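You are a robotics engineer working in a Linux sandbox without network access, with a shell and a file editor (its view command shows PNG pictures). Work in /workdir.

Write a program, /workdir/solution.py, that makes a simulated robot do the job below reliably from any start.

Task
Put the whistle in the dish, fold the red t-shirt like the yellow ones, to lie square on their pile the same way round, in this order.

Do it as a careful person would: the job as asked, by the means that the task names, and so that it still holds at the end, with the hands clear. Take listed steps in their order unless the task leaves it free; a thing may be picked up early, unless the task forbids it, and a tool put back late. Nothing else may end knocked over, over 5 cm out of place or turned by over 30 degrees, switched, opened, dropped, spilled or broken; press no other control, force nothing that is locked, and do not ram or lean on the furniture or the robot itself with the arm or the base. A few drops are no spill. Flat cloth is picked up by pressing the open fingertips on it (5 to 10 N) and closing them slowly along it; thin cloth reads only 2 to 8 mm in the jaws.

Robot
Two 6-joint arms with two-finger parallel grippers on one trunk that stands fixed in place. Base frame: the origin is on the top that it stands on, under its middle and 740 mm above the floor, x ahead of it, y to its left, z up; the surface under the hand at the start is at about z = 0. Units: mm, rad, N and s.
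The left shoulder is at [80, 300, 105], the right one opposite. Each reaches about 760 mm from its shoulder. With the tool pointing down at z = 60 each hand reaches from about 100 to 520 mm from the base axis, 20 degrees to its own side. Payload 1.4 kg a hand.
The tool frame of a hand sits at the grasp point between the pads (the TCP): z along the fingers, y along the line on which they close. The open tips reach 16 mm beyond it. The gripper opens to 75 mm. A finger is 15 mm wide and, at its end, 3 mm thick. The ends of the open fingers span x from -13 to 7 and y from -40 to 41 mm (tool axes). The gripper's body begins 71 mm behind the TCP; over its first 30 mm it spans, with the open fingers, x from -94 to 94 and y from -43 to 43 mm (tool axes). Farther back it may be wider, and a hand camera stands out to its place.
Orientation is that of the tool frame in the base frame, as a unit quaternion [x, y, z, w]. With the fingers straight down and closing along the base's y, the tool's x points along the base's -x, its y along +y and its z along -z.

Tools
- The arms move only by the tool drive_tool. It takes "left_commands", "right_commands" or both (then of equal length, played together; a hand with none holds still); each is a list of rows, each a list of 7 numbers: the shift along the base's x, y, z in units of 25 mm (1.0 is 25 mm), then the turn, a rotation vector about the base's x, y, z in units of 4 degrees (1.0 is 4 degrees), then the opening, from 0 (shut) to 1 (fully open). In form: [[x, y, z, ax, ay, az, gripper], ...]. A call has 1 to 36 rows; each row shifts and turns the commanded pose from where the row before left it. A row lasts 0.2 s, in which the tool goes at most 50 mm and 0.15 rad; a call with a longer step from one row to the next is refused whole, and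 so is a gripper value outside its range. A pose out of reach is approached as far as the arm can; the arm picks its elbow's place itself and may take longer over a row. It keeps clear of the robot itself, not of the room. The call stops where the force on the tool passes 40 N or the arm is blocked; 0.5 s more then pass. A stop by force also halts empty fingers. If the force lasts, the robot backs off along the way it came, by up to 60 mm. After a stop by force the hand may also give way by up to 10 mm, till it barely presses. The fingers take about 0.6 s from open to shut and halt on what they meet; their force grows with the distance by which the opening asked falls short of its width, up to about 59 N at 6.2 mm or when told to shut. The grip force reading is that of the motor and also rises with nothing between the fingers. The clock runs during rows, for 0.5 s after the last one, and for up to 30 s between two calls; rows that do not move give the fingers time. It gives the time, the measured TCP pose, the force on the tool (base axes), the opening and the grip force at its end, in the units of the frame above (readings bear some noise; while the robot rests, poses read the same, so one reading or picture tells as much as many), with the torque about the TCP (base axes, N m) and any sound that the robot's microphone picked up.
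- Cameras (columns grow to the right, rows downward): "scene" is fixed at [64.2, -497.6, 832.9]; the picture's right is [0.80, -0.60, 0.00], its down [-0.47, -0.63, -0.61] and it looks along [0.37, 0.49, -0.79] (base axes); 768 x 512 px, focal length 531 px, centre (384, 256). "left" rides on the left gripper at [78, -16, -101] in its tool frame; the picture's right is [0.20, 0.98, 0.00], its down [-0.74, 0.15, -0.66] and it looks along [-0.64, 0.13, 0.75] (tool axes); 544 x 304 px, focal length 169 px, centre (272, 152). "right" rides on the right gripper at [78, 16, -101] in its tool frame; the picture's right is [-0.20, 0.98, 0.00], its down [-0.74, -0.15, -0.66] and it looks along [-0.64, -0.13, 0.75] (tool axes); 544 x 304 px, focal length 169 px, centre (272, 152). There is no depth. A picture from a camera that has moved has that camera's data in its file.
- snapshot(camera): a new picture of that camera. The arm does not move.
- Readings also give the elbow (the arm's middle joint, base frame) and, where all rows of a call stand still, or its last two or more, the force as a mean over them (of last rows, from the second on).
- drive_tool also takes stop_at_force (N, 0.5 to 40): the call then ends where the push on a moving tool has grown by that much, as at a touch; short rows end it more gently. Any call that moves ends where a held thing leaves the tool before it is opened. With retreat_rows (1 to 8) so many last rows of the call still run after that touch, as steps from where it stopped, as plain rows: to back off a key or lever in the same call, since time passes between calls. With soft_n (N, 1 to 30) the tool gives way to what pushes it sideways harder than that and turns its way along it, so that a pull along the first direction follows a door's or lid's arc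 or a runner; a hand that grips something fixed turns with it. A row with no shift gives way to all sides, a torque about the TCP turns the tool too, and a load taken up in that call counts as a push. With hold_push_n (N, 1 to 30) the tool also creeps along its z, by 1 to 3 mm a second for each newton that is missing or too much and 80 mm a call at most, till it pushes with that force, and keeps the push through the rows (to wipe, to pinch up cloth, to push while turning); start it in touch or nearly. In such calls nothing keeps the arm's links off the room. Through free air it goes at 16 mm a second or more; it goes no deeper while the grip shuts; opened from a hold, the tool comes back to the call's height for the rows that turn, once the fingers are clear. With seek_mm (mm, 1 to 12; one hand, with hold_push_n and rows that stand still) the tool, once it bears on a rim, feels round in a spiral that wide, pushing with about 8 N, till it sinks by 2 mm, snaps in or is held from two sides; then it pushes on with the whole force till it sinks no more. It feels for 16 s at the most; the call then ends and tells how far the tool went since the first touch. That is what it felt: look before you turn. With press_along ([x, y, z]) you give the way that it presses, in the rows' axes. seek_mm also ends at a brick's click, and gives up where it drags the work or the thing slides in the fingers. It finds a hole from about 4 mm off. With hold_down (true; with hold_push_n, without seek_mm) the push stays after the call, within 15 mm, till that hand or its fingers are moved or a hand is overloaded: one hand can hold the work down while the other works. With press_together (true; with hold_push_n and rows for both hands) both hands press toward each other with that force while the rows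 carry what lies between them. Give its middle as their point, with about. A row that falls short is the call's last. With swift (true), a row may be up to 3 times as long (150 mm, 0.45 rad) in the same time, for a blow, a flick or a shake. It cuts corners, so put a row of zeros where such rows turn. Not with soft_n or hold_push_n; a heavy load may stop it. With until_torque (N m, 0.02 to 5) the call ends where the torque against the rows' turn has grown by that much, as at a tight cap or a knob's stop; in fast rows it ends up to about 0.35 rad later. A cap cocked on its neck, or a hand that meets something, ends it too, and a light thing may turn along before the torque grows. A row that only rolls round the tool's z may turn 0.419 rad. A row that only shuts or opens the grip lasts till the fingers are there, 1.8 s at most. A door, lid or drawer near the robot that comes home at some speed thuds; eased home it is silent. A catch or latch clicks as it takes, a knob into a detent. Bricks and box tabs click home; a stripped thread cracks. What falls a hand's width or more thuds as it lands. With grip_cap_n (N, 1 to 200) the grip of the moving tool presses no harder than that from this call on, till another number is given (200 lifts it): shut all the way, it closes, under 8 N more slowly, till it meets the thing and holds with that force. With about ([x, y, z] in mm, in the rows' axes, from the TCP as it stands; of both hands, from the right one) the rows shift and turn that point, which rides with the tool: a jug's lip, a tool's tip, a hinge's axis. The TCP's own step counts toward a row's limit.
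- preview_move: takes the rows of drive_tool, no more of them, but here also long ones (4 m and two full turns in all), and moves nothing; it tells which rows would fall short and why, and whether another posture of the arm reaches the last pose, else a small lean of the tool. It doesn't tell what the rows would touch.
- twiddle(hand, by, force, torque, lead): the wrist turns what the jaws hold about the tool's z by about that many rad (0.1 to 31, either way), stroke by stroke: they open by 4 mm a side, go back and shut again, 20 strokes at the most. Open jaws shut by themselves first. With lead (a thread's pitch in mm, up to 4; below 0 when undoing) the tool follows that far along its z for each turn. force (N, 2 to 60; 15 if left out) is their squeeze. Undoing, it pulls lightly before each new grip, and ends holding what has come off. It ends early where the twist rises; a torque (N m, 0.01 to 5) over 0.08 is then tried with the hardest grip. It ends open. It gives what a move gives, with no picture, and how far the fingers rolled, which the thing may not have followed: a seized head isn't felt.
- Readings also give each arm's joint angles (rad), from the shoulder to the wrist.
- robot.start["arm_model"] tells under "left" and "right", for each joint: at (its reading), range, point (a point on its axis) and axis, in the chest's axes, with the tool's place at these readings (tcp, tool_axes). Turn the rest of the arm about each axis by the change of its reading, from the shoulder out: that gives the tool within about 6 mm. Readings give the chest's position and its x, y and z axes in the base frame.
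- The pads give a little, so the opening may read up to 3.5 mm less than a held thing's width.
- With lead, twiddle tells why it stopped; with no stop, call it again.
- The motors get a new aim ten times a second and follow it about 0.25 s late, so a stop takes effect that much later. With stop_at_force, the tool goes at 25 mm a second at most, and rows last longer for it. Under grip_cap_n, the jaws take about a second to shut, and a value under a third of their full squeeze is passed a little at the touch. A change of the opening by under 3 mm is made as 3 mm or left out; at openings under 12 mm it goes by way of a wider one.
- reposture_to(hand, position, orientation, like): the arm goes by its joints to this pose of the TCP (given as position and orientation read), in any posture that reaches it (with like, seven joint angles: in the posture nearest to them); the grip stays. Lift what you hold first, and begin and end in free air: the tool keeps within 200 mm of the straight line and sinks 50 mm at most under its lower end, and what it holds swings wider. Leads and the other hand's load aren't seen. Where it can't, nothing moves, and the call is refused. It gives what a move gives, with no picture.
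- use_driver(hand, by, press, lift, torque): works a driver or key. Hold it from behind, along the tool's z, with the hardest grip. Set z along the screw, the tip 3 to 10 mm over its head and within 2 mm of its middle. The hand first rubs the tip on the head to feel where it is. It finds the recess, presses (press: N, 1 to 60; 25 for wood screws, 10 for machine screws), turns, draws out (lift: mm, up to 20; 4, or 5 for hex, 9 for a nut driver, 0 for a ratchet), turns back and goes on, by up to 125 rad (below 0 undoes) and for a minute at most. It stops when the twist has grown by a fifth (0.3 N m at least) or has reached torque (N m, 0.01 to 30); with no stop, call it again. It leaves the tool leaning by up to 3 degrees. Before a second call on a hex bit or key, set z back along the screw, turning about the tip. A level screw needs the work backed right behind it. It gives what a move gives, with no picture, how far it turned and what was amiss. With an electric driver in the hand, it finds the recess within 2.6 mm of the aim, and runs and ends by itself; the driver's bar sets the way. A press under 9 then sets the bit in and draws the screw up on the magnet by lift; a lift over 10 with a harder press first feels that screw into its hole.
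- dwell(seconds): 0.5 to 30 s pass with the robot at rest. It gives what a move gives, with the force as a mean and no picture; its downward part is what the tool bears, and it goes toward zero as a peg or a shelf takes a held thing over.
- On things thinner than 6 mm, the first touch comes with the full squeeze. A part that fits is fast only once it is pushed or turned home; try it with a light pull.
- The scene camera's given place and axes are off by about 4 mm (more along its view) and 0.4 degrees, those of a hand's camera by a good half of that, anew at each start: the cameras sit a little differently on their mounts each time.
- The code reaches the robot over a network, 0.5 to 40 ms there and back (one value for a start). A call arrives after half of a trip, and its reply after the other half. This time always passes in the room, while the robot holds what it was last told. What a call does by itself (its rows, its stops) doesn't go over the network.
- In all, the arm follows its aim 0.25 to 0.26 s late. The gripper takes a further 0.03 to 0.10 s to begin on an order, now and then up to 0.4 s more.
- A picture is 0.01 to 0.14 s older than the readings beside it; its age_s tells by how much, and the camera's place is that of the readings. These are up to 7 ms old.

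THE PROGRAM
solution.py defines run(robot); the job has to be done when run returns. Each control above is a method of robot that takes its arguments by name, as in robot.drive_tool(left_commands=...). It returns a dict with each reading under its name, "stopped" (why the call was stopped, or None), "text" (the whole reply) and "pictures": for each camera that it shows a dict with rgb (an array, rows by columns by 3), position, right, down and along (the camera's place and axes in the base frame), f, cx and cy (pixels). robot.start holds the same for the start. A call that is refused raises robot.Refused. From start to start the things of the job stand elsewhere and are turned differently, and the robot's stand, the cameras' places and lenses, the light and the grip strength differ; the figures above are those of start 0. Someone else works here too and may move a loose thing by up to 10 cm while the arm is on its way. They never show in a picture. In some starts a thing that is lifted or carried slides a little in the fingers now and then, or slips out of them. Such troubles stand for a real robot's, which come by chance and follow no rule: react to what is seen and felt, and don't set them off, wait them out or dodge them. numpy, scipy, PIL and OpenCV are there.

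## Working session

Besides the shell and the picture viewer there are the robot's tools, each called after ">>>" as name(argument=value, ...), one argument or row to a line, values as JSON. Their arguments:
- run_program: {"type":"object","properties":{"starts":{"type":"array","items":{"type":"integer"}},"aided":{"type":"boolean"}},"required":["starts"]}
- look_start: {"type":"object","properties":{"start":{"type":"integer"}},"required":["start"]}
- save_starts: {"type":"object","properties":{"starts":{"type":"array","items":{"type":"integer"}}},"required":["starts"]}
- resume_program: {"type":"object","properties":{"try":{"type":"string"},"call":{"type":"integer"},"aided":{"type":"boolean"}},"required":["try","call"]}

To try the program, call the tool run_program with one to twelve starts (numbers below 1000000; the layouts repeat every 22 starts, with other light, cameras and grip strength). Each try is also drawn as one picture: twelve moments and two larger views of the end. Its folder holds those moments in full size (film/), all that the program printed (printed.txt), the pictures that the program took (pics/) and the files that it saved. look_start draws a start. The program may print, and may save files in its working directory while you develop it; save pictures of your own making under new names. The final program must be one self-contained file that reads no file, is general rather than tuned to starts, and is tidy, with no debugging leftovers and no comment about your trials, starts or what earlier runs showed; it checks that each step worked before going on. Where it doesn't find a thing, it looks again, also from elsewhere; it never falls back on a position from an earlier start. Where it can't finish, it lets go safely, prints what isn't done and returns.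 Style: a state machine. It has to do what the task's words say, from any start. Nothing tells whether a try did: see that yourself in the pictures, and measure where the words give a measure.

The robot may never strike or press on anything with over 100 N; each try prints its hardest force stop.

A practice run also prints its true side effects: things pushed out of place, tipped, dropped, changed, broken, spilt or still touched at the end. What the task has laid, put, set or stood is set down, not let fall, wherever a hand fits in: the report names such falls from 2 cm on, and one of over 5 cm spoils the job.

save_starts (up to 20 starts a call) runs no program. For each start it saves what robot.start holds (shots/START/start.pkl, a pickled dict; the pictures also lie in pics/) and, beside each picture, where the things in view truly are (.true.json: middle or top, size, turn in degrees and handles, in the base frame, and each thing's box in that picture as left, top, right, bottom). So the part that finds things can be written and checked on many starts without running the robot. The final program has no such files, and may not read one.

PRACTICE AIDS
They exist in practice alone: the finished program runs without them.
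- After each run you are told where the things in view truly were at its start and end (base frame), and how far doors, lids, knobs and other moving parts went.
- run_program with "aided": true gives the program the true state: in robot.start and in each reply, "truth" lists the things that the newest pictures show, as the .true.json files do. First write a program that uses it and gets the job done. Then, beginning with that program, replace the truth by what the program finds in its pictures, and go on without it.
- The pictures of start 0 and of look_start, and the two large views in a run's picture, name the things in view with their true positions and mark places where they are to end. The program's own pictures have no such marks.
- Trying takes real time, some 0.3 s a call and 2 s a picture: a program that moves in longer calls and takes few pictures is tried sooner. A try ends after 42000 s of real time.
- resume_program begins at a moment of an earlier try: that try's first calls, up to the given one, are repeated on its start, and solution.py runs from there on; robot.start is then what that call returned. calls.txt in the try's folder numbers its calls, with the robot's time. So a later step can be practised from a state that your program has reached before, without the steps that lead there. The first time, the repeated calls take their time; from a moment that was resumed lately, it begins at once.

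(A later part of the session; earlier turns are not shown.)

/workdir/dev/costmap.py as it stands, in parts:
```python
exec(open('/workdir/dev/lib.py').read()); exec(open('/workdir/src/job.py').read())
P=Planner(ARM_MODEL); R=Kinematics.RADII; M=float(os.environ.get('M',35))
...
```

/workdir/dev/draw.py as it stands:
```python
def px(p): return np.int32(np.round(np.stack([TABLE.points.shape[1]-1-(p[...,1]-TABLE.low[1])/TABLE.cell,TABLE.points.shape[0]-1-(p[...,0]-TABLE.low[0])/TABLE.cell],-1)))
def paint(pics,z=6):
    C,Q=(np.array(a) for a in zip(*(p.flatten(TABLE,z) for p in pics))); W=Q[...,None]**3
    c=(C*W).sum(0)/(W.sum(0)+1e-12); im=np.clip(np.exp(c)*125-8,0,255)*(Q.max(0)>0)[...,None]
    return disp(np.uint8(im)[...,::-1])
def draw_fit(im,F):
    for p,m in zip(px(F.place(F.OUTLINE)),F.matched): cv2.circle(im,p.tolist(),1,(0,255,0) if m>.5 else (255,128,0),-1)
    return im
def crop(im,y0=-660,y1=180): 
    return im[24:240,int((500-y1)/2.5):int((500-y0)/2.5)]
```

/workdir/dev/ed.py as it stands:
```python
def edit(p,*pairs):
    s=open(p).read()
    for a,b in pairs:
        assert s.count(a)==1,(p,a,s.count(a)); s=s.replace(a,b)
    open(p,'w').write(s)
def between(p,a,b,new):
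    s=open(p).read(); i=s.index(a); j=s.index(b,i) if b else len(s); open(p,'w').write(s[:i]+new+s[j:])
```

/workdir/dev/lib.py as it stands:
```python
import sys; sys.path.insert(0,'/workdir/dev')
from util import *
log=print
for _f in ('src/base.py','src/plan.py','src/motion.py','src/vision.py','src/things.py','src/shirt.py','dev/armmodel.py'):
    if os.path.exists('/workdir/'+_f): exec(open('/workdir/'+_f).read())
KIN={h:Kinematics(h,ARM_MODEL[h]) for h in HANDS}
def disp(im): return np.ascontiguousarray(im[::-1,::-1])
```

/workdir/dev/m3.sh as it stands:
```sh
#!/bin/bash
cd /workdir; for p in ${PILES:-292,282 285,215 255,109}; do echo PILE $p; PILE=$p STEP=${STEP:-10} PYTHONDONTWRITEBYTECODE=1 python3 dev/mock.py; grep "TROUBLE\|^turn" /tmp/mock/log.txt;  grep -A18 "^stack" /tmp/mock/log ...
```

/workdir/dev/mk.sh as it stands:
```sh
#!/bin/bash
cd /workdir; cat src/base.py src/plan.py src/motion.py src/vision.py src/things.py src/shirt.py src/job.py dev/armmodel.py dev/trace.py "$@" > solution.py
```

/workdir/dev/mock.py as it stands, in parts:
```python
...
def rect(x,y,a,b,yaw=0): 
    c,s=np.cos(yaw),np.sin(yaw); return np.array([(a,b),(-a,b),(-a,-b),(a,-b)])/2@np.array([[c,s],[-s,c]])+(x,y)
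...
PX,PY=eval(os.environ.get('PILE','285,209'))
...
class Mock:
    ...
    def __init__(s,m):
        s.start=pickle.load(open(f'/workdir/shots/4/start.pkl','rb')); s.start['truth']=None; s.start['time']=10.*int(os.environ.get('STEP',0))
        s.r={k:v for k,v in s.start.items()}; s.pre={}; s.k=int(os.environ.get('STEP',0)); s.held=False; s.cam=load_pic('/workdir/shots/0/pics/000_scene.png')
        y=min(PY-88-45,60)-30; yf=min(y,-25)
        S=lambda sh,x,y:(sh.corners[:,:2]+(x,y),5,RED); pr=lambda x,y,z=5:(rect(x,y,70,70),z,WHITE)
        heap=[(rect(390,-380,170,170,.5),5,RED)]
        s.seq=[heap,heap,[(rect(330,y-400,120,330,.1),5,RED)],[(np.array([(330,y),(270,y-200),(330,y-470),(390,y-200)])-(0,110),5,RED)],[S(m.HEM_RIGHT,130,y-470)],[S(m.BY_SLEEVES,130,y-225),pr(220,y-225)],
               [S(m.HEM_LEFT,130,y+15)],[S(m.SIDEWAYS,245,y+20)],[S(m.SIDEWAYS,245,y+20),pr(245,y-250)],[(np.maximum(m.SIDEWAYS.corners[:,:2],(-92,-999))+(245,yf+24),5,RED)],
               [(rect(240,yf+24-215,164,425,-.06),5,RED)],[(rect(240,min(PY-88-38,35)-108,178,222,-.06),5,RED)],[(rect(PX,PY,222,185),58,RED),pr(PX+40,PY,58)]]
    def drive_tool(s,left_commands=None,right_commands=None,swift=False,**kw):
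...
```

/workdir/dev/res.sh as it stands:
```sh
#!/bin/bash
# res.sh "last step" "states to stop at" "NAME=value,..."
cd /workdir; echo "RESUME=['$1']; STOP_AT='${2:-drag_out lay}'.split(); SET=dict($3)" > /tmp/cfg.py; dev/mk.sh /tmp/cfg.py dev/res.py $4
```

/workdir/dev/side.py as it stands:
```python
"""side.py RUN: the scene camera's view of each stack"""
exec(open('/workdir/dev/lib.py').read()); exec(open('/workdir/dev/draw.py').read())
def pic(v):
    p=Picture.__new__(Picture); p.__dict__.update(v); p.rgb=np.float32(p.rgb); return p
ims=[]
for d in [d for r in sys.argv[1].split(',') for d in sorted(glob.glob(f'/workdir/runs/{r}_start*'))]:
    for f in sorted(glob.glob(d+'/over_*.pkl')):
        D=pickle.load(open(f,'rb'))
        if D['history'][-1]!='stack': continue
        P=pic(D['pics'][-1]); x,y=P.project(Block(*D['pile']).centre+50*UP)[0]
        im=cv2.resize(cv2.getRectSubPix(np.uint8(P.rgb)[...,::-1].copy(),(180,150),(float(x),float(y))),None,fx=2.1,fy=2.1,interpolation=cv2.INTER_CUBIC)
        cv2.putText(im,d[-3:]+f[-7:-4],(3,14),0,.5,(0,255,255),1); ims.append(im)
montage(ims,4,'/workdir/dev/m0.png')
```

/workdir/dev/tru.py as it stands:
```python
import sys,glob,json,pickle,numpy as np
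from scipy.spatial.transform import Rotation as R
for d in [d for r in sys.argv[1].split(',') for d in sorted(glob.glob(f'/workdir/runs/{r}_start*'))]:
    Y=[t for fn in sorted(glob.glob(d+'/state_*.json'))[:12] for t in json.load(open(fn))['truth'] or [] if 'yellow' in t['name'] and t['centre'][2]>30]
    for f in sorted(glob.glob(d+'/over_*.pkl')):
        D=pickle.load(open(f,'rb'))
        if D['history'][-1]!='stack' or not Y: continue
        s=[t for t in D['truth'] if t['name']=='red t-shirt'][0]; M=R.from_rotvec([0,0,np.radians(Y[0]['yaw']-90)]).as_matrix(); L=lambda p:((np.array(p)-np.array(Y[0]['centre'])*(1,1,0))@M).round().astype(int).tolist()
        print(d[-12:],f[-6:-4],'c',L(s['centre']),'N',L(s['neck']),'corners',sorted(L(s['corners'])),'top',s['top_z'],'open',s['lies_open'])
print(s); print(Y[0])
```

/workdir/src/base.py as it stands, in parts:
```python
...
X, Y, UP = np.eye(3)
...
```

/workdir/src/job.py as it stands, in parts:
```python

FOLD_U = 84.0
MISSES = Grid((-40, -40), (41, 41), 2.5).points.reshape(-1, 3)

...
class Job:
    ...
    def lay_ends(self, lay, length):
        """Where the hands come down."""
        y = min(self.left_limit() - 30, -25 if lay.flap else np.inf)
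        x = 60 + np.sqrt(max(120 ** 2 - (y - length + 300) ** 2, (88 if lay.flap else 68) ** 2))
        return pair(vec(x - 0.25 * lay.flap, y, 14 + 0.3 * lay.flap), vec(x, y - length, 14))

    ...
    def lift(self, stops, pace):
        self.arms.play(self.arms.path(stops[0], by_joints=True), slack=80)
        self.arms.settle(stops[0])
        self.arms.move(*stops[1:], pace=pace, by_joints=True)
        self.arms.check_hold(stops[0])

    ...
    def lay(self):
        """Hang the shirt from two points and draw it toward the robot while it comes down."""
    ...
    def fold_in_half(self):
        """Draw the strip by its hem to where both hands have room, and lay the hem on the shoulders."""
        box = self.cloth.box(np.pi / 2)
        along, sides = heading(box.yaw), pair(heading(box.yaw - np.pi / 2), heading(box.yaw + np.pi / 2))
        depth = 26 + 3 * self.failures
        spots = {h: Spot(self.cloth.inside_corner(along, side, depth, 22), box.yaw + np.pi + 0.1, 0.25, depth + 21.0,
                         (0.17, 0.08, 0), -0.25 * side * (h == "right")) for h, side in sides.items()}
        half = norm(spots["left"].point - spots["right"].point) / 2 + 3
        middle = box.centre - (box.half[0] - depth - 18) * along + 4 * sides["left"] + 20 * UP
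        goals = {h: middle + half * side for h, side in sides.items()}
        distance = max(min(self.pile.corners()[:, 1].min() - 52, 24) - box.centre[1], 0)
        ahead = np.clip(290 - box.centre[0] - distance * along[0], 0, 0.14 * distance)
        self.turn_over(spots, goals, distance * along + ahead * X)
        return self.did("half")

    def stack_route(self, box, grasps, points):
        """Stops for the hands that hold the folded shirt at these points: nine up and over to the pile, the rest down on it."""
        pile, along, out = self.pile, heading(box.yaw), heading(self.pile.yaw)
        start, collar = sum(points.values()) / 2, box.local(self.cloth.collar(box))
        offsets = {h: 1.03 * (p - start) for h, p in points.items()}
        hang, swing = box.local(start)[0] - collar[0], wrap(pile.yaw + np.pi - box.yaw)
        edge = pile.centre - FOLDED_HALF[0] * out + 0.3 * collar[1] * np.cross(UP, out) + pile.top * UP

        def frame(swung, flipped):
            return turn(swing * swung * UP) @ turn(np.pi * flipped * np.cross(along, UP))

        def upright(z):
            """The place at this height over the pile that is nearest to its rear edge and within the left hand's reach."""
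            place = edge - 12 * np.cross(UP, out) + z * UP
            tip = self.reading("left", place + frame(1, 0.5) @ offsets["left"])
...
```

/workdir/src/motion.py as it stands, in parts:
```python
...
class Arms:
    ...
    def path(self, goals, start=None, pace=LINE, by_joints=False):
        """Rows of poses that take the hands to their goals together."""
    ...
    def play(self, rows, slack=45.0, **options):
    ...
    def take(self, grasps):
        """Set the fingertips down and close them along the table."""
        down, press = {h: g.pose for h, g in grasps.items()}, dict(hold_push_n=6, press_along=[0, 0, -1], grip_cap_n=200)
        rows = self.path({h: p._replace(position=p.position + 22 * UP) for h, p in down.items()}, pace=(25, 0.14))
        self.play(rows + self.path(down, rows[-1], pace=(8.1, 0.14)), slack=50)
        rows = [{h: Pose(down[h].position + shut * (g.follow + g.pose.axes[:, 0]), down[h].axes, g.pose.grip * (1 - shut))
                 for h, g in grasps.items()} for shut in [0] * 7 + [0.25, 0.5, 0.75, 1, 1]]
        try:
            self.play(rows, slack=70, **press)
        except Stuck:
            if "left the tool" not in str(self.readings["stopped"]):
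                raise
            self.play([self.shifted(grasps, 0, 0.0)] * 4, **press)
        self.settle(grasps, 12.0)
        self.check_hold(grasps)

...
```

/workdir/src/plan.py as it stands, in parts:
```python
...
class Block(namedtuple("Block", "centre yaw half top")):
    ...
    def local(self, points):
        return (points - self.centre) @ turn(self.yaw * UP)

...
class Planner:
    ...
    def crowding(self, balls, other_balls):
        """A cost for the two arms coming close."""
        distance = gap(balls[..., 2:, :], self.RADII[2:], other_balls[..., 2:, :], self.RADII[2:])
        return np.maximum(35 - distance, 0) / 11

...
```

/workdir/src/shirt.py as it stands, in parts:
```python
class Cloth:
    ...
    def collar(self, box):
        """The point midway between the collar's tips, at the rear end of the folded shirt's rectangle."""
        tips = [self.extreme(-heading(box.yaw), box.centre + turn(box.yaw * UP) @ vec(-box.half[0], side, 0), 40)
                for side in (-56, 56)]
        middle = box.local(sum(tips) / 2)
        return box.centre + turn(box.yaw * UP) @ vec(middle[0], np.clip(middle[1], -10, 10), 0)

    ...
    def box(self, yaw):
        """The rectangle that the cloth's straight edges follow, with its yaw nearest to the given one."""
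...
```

```bash
cd /workdir; cat > /tmp/e.py <<'E'
from ed import *
edit('src/plan.py',("np.maximum(35 - distance, 0) / 11","np.maximum(50 - distance, 0) / 16"))
edit('src/motion.py',("for h, p in down.items()}, pace=(25, 0.14))","for h, p in down.items()}, pace=(18, 0.14))"))
edit('src/job.py',("-25 if lay.flap else np.inf","ROOMY_Y - 10 if lay.flap else np.inf"),
("FOLD_U = 84.0\n","FOLD_U = 84.0  # from the shirt's middle to a side fold\nROOMY_Y = -77.0  # where an edge has to lie for both hands to find room on it, one behind the other\n"),
("self.arms.play(self.arms.path(stops[0], by_joints=True), slack=80)","self.arms.play(self.arms.path(stops[0], pace=(30, 0.14), by_joints=True), slack=80)"),
("- 52, 24) - box.centre[1], 0)","- 52, ROOMY_Y) - box.centre[1], 0)"),
("np.clip(290 - box.centre[0] - distance * along[0], 0, 0.14 * distance)","np.clip(245 - box.centre[0] - distance * along[0], 0, 0.1 * distance)"),
("+ 0.3 * collar[1] * np.cross(UP, out) + pile.top * UP","+ (0.3 * collar[1] - box.local(start)[1]) * np.cross(UP, out) + pile.top * UP"))
edit('dev/mock.py',("yf=min(y,-25)","yf=min(y,-87)"),("rect(240,yf+24-215,164,425,-.06)","rect(225,yf+16-213,164,425,-.05)"),("rect(240,min(PY-88-38,35)-108,178,222,-.06)","rect(235,-73-108,178,222,-.06)"))
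E
PYTHONPATH=dev python3 /tmp/e.py; dev/res.sh "second side" "" ""; for p in 292,282 255,109; do PILE=$p STEP=10 PYTHONDONTWRITEBYTECODE=1 python3 dev/mock.py; grep "TROUBLE\|^turn\|^stack\|^      l" /tmp/mock/log.txt | cut -c1-150; done; grep -A16 "^turn" runs/057_start233/log.txt | tail -17 | cut -c1-150
```

```text
Not done: the red t-shirt does not lie neatly folded on the pile.
turn [[294,-101,0],[175,-96,-0]] {left:[283,-456,20] right:[158,-450,20]} [20,207,0] 1.15 0.24
      l [290,-80,8] z[-0.40,-0.20,-0.90] y[-0.20,1,-0.20] r [170,-74,8] z[0.70,0,-0.80] y[-0.20,1,-0.20]
      l [296,-132,105] z[-0.30,-0.60,-0.70] y[-0.30,0.80,-0.50] r [171,-126,105] z[0.60,-0,-0.80] y[-0.20,1,-0.10]
      l [300,-88,105] z[-0.30,-0.50,-0.80] y[-0.60,0.80,-0.20] r [175,-82,105] z[0.50,0.20,-0.80] y[-0.20,1,0.10]
      l [305,-43,105] z[-0.20,-0.40,-0.90] y[-0.60,0.80,-0.20] r [180,-37,105] z[0.50,0.30,-0.80] y[-0.30,0.90,0.20]
      l [309,2,105] z[-0.30,-0.50,-0.80] y[-0.60,0.80,-0.20] r [184,7,105] z[0.30,0.50,-0.80] y[-0.30,0.90,0.40]
      l [313,46,105] z[-0.30,-0.50,-0.80] y[-0.60,0.80,-0.20] r [188,52,105] z[0.30,0.50,-0.80] y[-0.30,0.90,0.40]
      l [318,91,105] z[-0.30,-0.60,-0.70] y[-0.60,0.70,-0.30] r [192,96,105] z[0.30,0.50,-0.80] y[-0.30,0.90,0.40]
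      l [318,91,105] z[-0.40,-0.70,-0.70] y[-0.70,0.70,-0.30] r [192,96,105] z[0.20,0.50,-0.80] y[-0.30,0.80,0.50]
      l [316,50,139] z[-0.20,-0.60,-0.70] y[-0.20,0.80,-0.60] r [191,56,139] z[0,0.70,-0.70] y[-0.10,0.70,0.70]
      l [314,-1,162] z[-0.10,-0.50,-0.90] y[-0.10,0.90,-0.50] r [189,4,162] z[0,0.70,-0.70] y[-0.10,0.70,0.70]
      l [312,-59,170] z[0.10,-0.40,-0.90] y[0,0.90,-0.40] r [186,-53,170] z[-0.10,0.80,-0.60] y[0.10,0.60,0.80]
      l [309,-116,163] z[0.30,-0.30,-0.90] y[0.10,0.90,-0.30] r [184,-110,163] z[-0.10,0.80,-0.60] y[0.70,0.50,0.50]
      l [307,-169,142] z[0.30,-0.40,-0.90] y[0.10,0.90,-0.30] r [182,-162,142] z[-0.10,0.70,-0.70] y[0.70,0.50,0.50]
      l [305,-211,109] z[0.30,-0.40,-0.80] y[0.20,0.90,-0.40] r [180,-204,109] z[0,0.70,-0.70] y[0.70,0.50,0.50]
      l [304,-239,67] z[0.30,-0.50,-0.80] y[0.50,0.80,-0.30] r [179,-232,67] z[0.10,0.60,-0.80] y[0.70,0.50,0.50]
      l [303,-249,20] z[0.30,-0.50,-0.80] y[0.50,0.80,-0.30] r [178,-243,20] z[0.10,0.50,-0.90] y[0.60,0.60,0.40]
stack 0.50 0.29
      l [302,-81,12] z[-0.40,-0.30,-0.90] y[-0.10,1,-0.30] r [179,-74,12] z[0.70,-0,-0.70] y[-0.20,0.90,-0.30]
      l [307,-111,56] z[-0.20,-0.40,-0.90] y[-0.10,0.90,-0.40] r [184,-103,56] z[0.80,-0,-0.70] y[-0.10,1,-0.10]
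      l [306,-130,126] z[-0.20,-0.50,-0.80] y[-0.10,0.80,-0.50] r [182,-122,126] z[0.70,0.20,-0.70] y[-0.20,1,0.10]
      l [303,-162,196] z[-0.20,-0.70,-0.70] y[-0.20,0.70,-0.70] r [180,-154,196] z[0.70,0.30,-0.60] y[-0.20,0.90,0.30]
      l [300,-220,279] z[-0.10,-0.90,-0.40] y[0.30,0.40,-0.90] r [177,-212,279] z[0.80,0.30,-0.60] y[-0.20,0.90,0.30]
      l [288,-97,282] z[-0,-0.80,-0.60] y[0,0.60,-0.80] r [172,-139,282] z[0.60,0.50,-0.70] y[-0.50,0.90,0.20]
      l [267,22,284] z[0.10,-0.70,-0.70] y[-0.30,0.60,-0.70] r [178,-62,284] z[0.50,0.60,-0.60] y[-0.80,0.70,0.10]
      l [238,135,287] z[0.40,-0.50,-0.70] y[-0.50,0.60,-0.70] r [190,22,287] z[0.20,0.80,-0.60] y[-0.90,0.40,0.20]
      l [206,238,289] z[0.70,-0.10,-0.70] y[-0.60,0.50,-0.60] r [207,115,289] z[-0.10,0.90,-0.50] y[-1,0,0.20]
      l [203,337,291] z[0.70,0.40,-0.70] y[-0.70,0.50,-0.50] r [199,213,291] z[-0.20,0.90,-0.40] y[-0.90,-0,0.40]
      l [186,337,237] z[0.60,0.40,-0.70] y[-0.80,0.40,-0.50] r [182,213,237] z[-0.40,0.80,-0.50] y[-0.90,-0.10,0.50]
      l [213,339,220] z[0.50,0.30,-0.80] y[-0.90,0.10,-0.40] r [213,215,220] z[-0.50,0.80,-0.40] y[-0.70,-0.20,0.60]
      l [245,341,196] z[0.30,0.10,-0.90] y[-0.90,0.10,-0.30] r [244,217,196] z[-0.40,0.80,-0.40] y[-0.70,0.10,0.70]
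      l [276,343,168] z[0.20,-0.10,-1] y[-1,0.10,-0.20] r [275,219,168] z[-0.20,0.80,-0.60] y[-0.80,0.20,0.60]
      l [307,345,138] z[0.10,-0.20,-1] y[-1,0.10,-0.10] r [307,221,138] z[-0.20,0.80,-0.50] y[-0.80,0.10,0.50]
      l [338,347,107] z[0,-0.30,-0.90] y[-1,0.20,-0.10] r [338,223,107] z[-0.20,0.80,-0.60] y[-0.90,0.20,0.50]
      l [370,349,73] z[0,-0.40,-0.90] y[-0.90,0.30,-0.10] r [369,225,73] z[-0.10,0.80,-0.60] y[-0.90,0.20,0.40]
Not done: the red t-shirt does not lie neatly folded on the pile.
turn [[294,-101,0],[175,-96,-0]] {left:[283,-456,20] right:[158,-450,20]} [20,207,0] 2.02 0.50
      l [293,-79,8] z[-0.30,-0.20,-0.90] y[-0.10,1,-0.20] r [170,-74,8] z[0.70,0,-0.80] y[-0.20,1,-0.20]
      l [296,-132,105] z[-0.30,-0.60,-0.70] y[-0.20,0.80,-0.60] r [170,-127,105] z[0.50,0.20,-0.80] y[-0.20,1,0.10]
      l [301,-88,105] z[-0.20,-0.40,-0.90] y[-0.10,0.90,-0.40] r [175,-82,105] z[0.50,0.50,-0.70] y[0,0.80,0.60]
      l [305,-43,105] z[-0.20,-0.30,-0.90] y[-0.10,1,-0.30] r [179,-37,105] z[0.40,0.70,-0.70] y[0,0.70,0.70]
      l [309,1,105] z[-0.10,-0.20,-1] y[-0.10,1,-0.20] r [183,7,105] z[0.20,0.70,-0.70] y[0.10,0.70,0.80]
      l [314,46,105] z[-0.10,-0.20,-1] y[-0.10,1,-0.20] r [188,52,105] z[0,0.80,-0.70] y[0.20,0.60,0.70]
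      l [318,91,105] z[-0.10,-0.10,-1] y[-0.10,1,-0.10] r [192,96,105] z[0,0.80,-0.60] y[0.20,0.50,0.80]
      l [318,91,105] z[-0.10,-0.10,-1] y[-0.10,1,-0.10] r [192,96,105] z[0,0.80,-0.60] y[0.20,0.50,0.80]
      l [316,50,139] z[-0.10,-0.20,-1] y[-0,1,-0.20] r [190,56,139] z[0.10,0.80,-0.60] y[0.30,0.50,0.80]
      l [314,-2,162] z[-0,-0.30,-1] y[-0,1,-0.30] r [188,4,162] z[0,0.80,-0.60] y[0.40,0.60,0.70]
      l [312,-59,170] z[0.20,-0.30,-0.90] y[0.40,0.90,-0.20] r [186,-53,170] z[-0,0.70,-0.70] y[0.50,0.60,0.60]
      l [309,-117,163] z[0.20,-0.40,-0.90] y[0.40,0.90,-0.30] r [183,-110,163] z[0,0.70,-0.70] y[0.60,0.60,0.60]
      l [307,-169,142] z[0.30,-0.40,-0.90] y[0.40,0.90,-0.30] r [181,-163,142] z[0.10,0.60,-0.80] y[0.60,0.60,0.50]
      l [305,-211,109] z[0.30,-0.40,-0.90] y[0.40,0.90,-0.30] r [180,-205,109] z[0.10,0.60,-0.80] y[0.60,0.60,0.50]
      l [304,-239,67] z[0.30,-0.50,-0.80] y[0.40,0.90,-0.40] r [178,-232,67] z[0.10,0.60,-0.80] y[0.70,0.50,0.50]
      l [303,-249,20] z[0.30,-0.50,-0.80] y[0.40,0.90,-0.40] r [178,-243,20] z[-0,0.60,-0.80] y[0.80,0.50,0.40]
stack 0.69 0.18
      l [303,-81,12] z[-0.40,-0.30,-0.90] y[-0.10,1,-0.30] r [179,-74,12] z[0.70,-0,-0.70] y[-0.20,0.90,-0.30]
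      l [307,-112,56] z[-0.20,-0.40,-0.90] y[-0.10,0.90,-0.40] r [183,-103,56] z[0.80,-0,-0.70] y[-0.10,1,-0.10]
      l [306,-130,126] z[-0.20,-0.50,-0.80] y[-0.10,0.80,-0.50] r [182,-122,126] z[0.70,0.20,-0.70] y[-0.20,1,0.10]
      l [304,-162,196] z[-0.10,-0.70,-0.70] y[-0.10,0.70,-0.70] r [180,-154,196] z[0.70,0.30,-0.60] y[-0.20,0.90,0.30]
      l [300,-220,279] z[0.10,-0.90,-0.50] y[-0,0.50,-0.90] r [177,-212,279] z[0.80,0.30,-0.60] y[-0.20,0.90,0.30]
      l [274,-132,282] z[0.20,-0.70,-0.70] y[-0.30,0.60,-0.70] r [158,-173,282] z[0.60,0.60,-0.50] y[-0.50,0.80,0.30]
      l [239,-47,284] z[0.20,-0.60,-0.80] y[-0.60,0.50,-0.60] r [149,-131,284] z[0.50,0.60,-0.60] y[-0.70,0.70,0.10]
      l [197,31,287] z[0.30,-0.50,-0.80] y[-0.60,0.50,-0.60] r [148,-82,287] z[0.30,0.70,-0.60] y[-0.90,0.40,-0]
      l [151,100,289] z[0.40,-0.50,-0.70] y[-0.50,0.50,-0.70] r [151,-23,289] z[0.20,0.80,-0.60] y[-1,0.10,-0.10]
      l [129,164,291] z[0.50,-0.60,-0.60] y[0.20,0.80,-0.60] r [129,41,291] z[-0,0.80,-0.50] y[-1,0,0.10]
      l [129,164,237] z[0.50,-0.40,-0.80] y[-0.40,0.70,-0.60] r [129,41,237] z[-0.10,0.80,-0.60] y[-1,-0,0.10]
      l [163,166,220] z[0.50,-0.40,-0.80] y[-0.60,0.50,-0.60] r [163,43,220] z[-0,0.80,-0.60] y[-1,0,0.10]
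      l [197,168,196] z[0.40,-0.30,-0.90] y[-0.80,0.40,-0.50] r [196,44,196] z[0,0.80,-0.60] y[-1,0,0]
      l [231,170,168] z[0.10,-0.20,-1] y[-0.90,0.30,-0.10] r [230,46,168] z[-0.10,0.80,-0.60] y[-0.90,0.20,0.40]
      l [265,172,138] z[-0.10,-0.30,-1] y[-1,0.30,-0] r [264,48,138] z[-0.10,0.80,-0.60] y[-0.90,0.20,0.40]
      l [299,175,107] z[-0.20,-0.30,-0.90] y[-1,0.30,0.10] r [298,50,107] z[-0.20,0.80,-0.60] y[-0.90,0.20,0.50]
      l [332,176,73] z[-0.20,-0.30,-0.90] y[-0.90,0.30,0.10] r [332,52,73] z[-0.10,0.70,-0.70] y[-0.90,0.20,0.40]
turn [[330,-43,0],[202,-27,0]] {left:[276,-404,20] right:[143,-382,20]} [56,244,0] 1.06 0.85
      l [314,-34,9] z[-0.40,-0.30,-0.90] y[-0.20,0.90,-0.20] r [190,-6,6] z[0.40,-0.20,-0.90] y[0.20,1,-0.10]
      l [316,-88,105] z[-0.20,-0.40,-0.90] y[-0.20,0.90,-0.30] r [179,-56,105] z[0.50,0,-0.90] y[0.20,1,0.10]
      l [326,-44,105] z[-0.10,-0.30,-0.90] y[-0.20,0.90,-0.30] r [188,-12,105] z[0.50,0.30,-0.80] y[0.50,0.70,0.50]
      l [337,-1,105] z[0,-0.20,-1] y[-0.20,1,-0.20] r [198,31,105] z[0.30,0.60,-0.70] y[0.50,0.60,0.70]
      l [347,43,105] z[0,-0.10,-1] y[-0.20,1,-0.10] r [209,74,105] z[0.40,0.70,-0.70] y[0.40,0.50,0.80]
      l [356,86,105] z[0,-0.10,-1] y[-0.20,1,-0.10] r [220,117,105] z[0.40,0.70,-0.70] y[0.40,0.50,0.80]
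      l [366,131,105] z[0,-0.10,-1] y[-0.20,1,-0.10] r [231,159,105] z[0.40,0.70,-0.70] y[0.40,0.50,0.80]
      l [376,175,105] z[0,0,-1] y[-0.20,1,0] r [242,202,105] z[0.40,0.70,-0.60] y[0.40,0.40,0.80]
      l [376,175,105] z[0,0,-1] y[-0.20,1,0] r [242,202,105] z[0.40,0.70,-0.60] y[0.40,0.40,0.80]
      l [369,134,139] z[0.20,-0.10,-1] y[-0.10,1,-0.10] r [235,162,139] z[0.50,0.80,-0.40] y[0.30,0.30,0.90]
      l [361,80,162] z[0.20,-0.10,-1] y[0,1,-0.10] r [226,111,162] z[0.50,0.70,-0.50] y[0.30,0.40,0.90]
      l [352,21,170] z[0.20,-0.20,-1] y[0.10,1,-0.10] r [216,54,170] z[0.50,0.70,-0.50] y[0.20,0.50,0.80]
      l [342,-37,163] z[0.30,-0.20,-0.90] y[0.50,0.80,-0] r [206,-3,163] z[0.40,0.60,-0.60] y[0.30,0.60,0.80]
      l [334,-91,142] z[0.30,-0.20,-0.90] y[0.60,0.80,-0] r [199,-56,142] z[0.40,0.60,-0.70] y[0.30,0.60,0.70]
      l [328,-133,109] z[0.40,-0.20,-0.90] y[0.60,0.80,0.10] r [197,-98,109] z[0.50,0.60,-0.70] y[0.20,0.70,0.70]
      l [324,-160,67] z[0.40,-0.30,-0.90] y[0.60,0.80,0] r [194,-126,67] z[0.50,0.50,-0.70] y[0.20,0.70,0.70]
```

```bash
cd /workdir; cat dev/over.py; PYTHONDONTWRITEBYTECODE=1 python3 dev/over.py 057; cp dev/m0.png dev/m1.png; PYTHONDONTWRITEBYTECODE=1 python3 dev/tru.py 057; PYTHONDONTWRITEBYTECODE=1 python3 dev/side.py 057
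```

```text
"""over.py RUN[,RUN] [starts]: the looks from over the pile that show the red shirt, with measures"""
exec(open('/workdir/dev/lib.py').read()); exec(open('/workdir/dev/draw.py').read())
def pic(v):
    p=Picture.__new__(Picture); p.__dict__.update(v); p.rgb=np.float32(p.rgb); return p
ims=[]; S=float(os.environ.get('SC',1.3))
for d in [d for r in sys.argv[1].split(',') for d in sorted(glob.glob(f'/workdir/runs/{r}_start*'))]:
    if sys.argv[2:] and d.split('start')[-1] not in sys.argv[2:]: continue
    for f in sorted(glob.glob(d+'/over_*.pkl')):
        D=pickle.load(open(f,'rb'))
        if D['history'][-1]!='stack': continue
        P=[pic(v) for v in D['pics']]; pile=Block(*D['pile']); V=View(P,60,40)
        try: c=Cloth(V)
        except Stuck: continue
        box=c.box(pile.yaw); L=pile.local(c.points); B=box.local(c.points); name=d.split('/')[-1].replace('_start','/')+'.'+f[-6:-4]
        print(name,'edges',(np.r_[L[:,0].max()-114,-L[:,0].min()-114,L[:,1].max()-94,-L[:,1].min()-94]).round(),'size',np.ptp(B[:,:2],axis=0).round(),'box',(2*box.half).round(),'out',np.r_[B[:,0].max()-box.half[0],-B[:,0].min()-box.half[0],B[:,1].max()-box.half[1],-B[:,1].min()-box.half[1]].round(),
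              'yaw %.0f'%np.degrees(box.yaw-pile.yaw),'fill %.2f'%(c.area/np.ptp(B[:,:2],axis=0).prod()),'print',box.local(TABLE.points[c.print]).mean(0)[:2].round() if c.print.any() else None, ('flaw %.2f'%c.flaw(pile)) if hasattr(c,'flaw') else '')
        g=Grid((-160,-150),(160,150),1/S); g.points=pile.centre+g.points@turn(-pile.yaw*UP)
        C,Q=(np.array(a) for a in zip(*(p.flatten(g,60) for p in P))); W=(Q/(Q.max(0)+1e-9))[...,None]**40
        im=np.ascontiguousarray(np.uint8(np.clip(np.exp((C*W).sum(0)/(W.sum(0)+1e-12))*140-8,0,255))[::-1,::-1,::-1])
        def px(p): q=pile.local(p); return np.int32(np.stack([(150-q[...,1])*S,(160-q[...,0])*S],-1))
        for m,col in ((0,(0,255,0)),(25,(255,255,0))): cv2.polylines(im,[px(pile._replace(half=FOLDED_HALF+m).corners())],True,col,1)
        cv2.putText(im,name,(3,14),0,.5,(0,255,255),1); ims.append(im)
montage(ims,int(os.environ.get('COLS',4)),'/workdir/dev/m0.png')
057/230.02 edges [  3.  10. -17.  24.] size [243. 189.] box [227. 179.] out [ 1. 15.  5.  5.] yaw 3 fill 0.87 print [37. 10.] flaw 1.06
057/230.04 edges [ 0. 16. -8. 20.] size [239. 194.] box [233. 183.] out [1. 5. 7. 4.] yaw 5 fill 0.89 print [41. -1.] flaw 0.87
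057/231.05 edges [ 22. -21. -21.   4.] size [224. 169.] box [211. 159.] out [ 2. 12.  4.  6.] yaw 4 fill 0.88 print [37.  8.] flaw 1.15
057/232.02 edges [ -8.  10. -12.  26.] size [230. 202.] box [219. 187.] out [ 4.  7.  5. 10.] yaw 0 fill 0.82 print [36. -8.] flaw 1.13
057/232.04 edges [-2. -2. -9.  9.] size [224. 184.] box [208. 174.] out [ 1. 15.  4.  6.] yaw -1 fill 0.87 print [42. -4.] flaw 1.00
057/233.02 edges [-8. 16. 10. 11.] size [242. 207.] box [227. 191.] out [ 5. 10.  8.  8.] yaw 3 fill 0.84 print [ 41. -13.] flaw 0.93
057/234.02 edges [ 12. -12.  -1.   7.] size [230. 195.] box [216. 176.] out [ 5.  9. 14.  4.] yaw 5 fill 0.83 print [ 29. -18.] flaw 1.09
057/235.02 edges [-9. 21.  8.  9.] size [243. 204.] box [227. 184.] out [ 3. 13.  8. 12.] yaw -2 fill 0.80 print [37.  2.] flaw 1.15
057/236.02 edges [11. 10.  8. 21.] size [247. 216.] box [239. 199.] out [2. 7. 8. 9.] yaw 1 fill 0.86 print [39.  7.] flaw 1.20
057/237.02 edges [19. -3.  1. 16.] size [250. 200.] box [235. 183.] out [ 2. 13. 10.  6.] yaw -4 fill 0.83 print [41.  1.] flaw 0.98
057/238.02 edges [-5.  5. -0. 15.] size [227. 202.] box [216. 172.] out [ 2.  9. 17. 14.] yaw 0 fill 0.82 print [46. -2.] flaw 1.29
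057/238.04 edges [-8. 12.  8.  8.] size [240. 204.] box [223. 182.] out [ 6. 11. 12. 10.] yaw -4 fill 0.82 print [43.  0.] flaw 1.09
057/239.03 edges [ 5. 11. -4. 11.] size [245. 195.] box [232. 178.] out [ 4.  9.  4. 13.] yaw -3 fill 0.85 print [40. -8.] flaw 1.00
057/240.03 edges [15.  5.  1. -6.] size [245. 179.] box [226. 172.] out [ 3. 15.  4.  3.] yaw 5 fill 0.87 print [36. -2.] flaw 1.03
057/241.02 edges [ 4. -2. -4.  1.] size [236. 183.] box [219. 174.] out [ 5. 12.  1.  8.] yaw -3 fill 0.84 print [ 38. -24.] flaw 0.96
057_start230 02 c [12, -21, 64] N [-107, -2, 52] corners [[-111, 58, 61], [-93, -108, 34], [105, 76, 72], [114, -93, 67]] top 93.0 open 0.28
057_start230 04 c [13, -9, 64] N [-119, -6, 51] corners [[-130, 39, 51], [-91, -90, 56], [100, 84, 76], [115, -92, 64]] top 93.0 open 0.29
057_start231 05 c [33, -13, 68] N [-79, -4, 52] corners [[-85, 63, 58], [-66, -93, 58], [113, 68, 76], [123, -79, 81]] top 90.0 open 0.23
057_start232 02 c [4, -10, 64] N [-115, 4, 49] corners [[-126, 50, 48], [-91, -104, 23], [93, 67, 72], [105, -81, 67]] top 96.0 open 0.27
057_start232 04 c [18, -7, 67] N [-95, 13, 51] corners [[-93, 81, 72], [-80, -96, 66], [99, 72, 83], [101, -92, 62]] top 99.0 open 0.25
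057_start233 02 c [3, -1, 65] N [-119, -3, 43] corners [[-113, 86, 58], [-107, -100, 45], [100, -76, 66], [104, 78, 66]] top 88.0 open 0.29
057_start234 02 c [16, -15, 69] N [-88, 6, 51] corners [[-97, 63, 52], [-95, -85, 71], [96, -90, 74], [106, 71, 64]] top 105.0 open 0.25
057_start235 02 c [-1, 0, 66] N [-121, 8, 46] corners [[-109, 97, 62], [-106, -89, 50], [99, 71, 70], [100, -76, 68]] top 89.0 open 0.29
057_start236 02 c [13, -6, 63] N [-113, 3, 50] corners [[-109, 81, 51], [-103, -86, 47], [115, 72, 73], [119, -87, 63]] top 89.0 open 0.31
057_start237 02 c [24, -12, 64] N [-96, -13, 51] corners [[-90, -99, 52], [-80, 95, 61], [111, 69, 75], [130, -88, 67]] top 89.0 open 0.29
057_start238 02 c [10, -8, 65] N [-107, 3, 51] corners [[-110, 71, 59], [-70, -114, 51], [105, -84, 62], [106, 71, 72]] top 89.0 open 0.27
057_start238 04 c [4, 0, 64] N [-116, 4, 50] corners [[-114, 80, 56], [-105, -86, 50], [93, 81, 74], [104, -82, 66]] top 92.0 open 0.29
057_start239 03 c [11, -8, 66] N [-116, 0, 50] corners [[-114, 66, 57], [-112, -78, 45], [102, -92, 77], [107, 61, 79]] top 89.0 open 0.28
057_start240 03 c [29, 3, 67] N [-91, -26, 51] corners [[-101, 68, 60], [-72, -82, 54], [112, 94, 63], [126, -59, 79]] top 95.0 open 0.27
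057_start241 02 c [24, -3, 67] N [-102, 7, 51] corners [[-114, 49, 50], [-99, -70, 63], [111, -78, 75], [111, 68, 91]] top 97.0 open 0.26
{'name': 'red t-shirt', 'centre': [316.0, 280.0, 67.0], 'corners': [[176.0, 327.0, 50.0], [195.0, 209.0, 63.0], [406.0, 208.0, 75.0], [401.0, 354.0, 91.0]], 'top_z': 97.0, 'own_corners': [[247.0, 215.0, 51.0], [285.0, 355.0, 59.0], [255.0, 263.0, 53.0], [295.0, 328.0, 77.0]], 'lies_open': 0.26, 'neck': [190.0, 285.0, 51.0]}
{'name': 'folded yellow t-shirt', 'centre': [292.0, 282.0, 39.0], 'size': [189.0, 229.0, 21.0], 'yaw': 92.0, 'tilt': 0, 'foot_top_z': [29.0, 50.0]}
```

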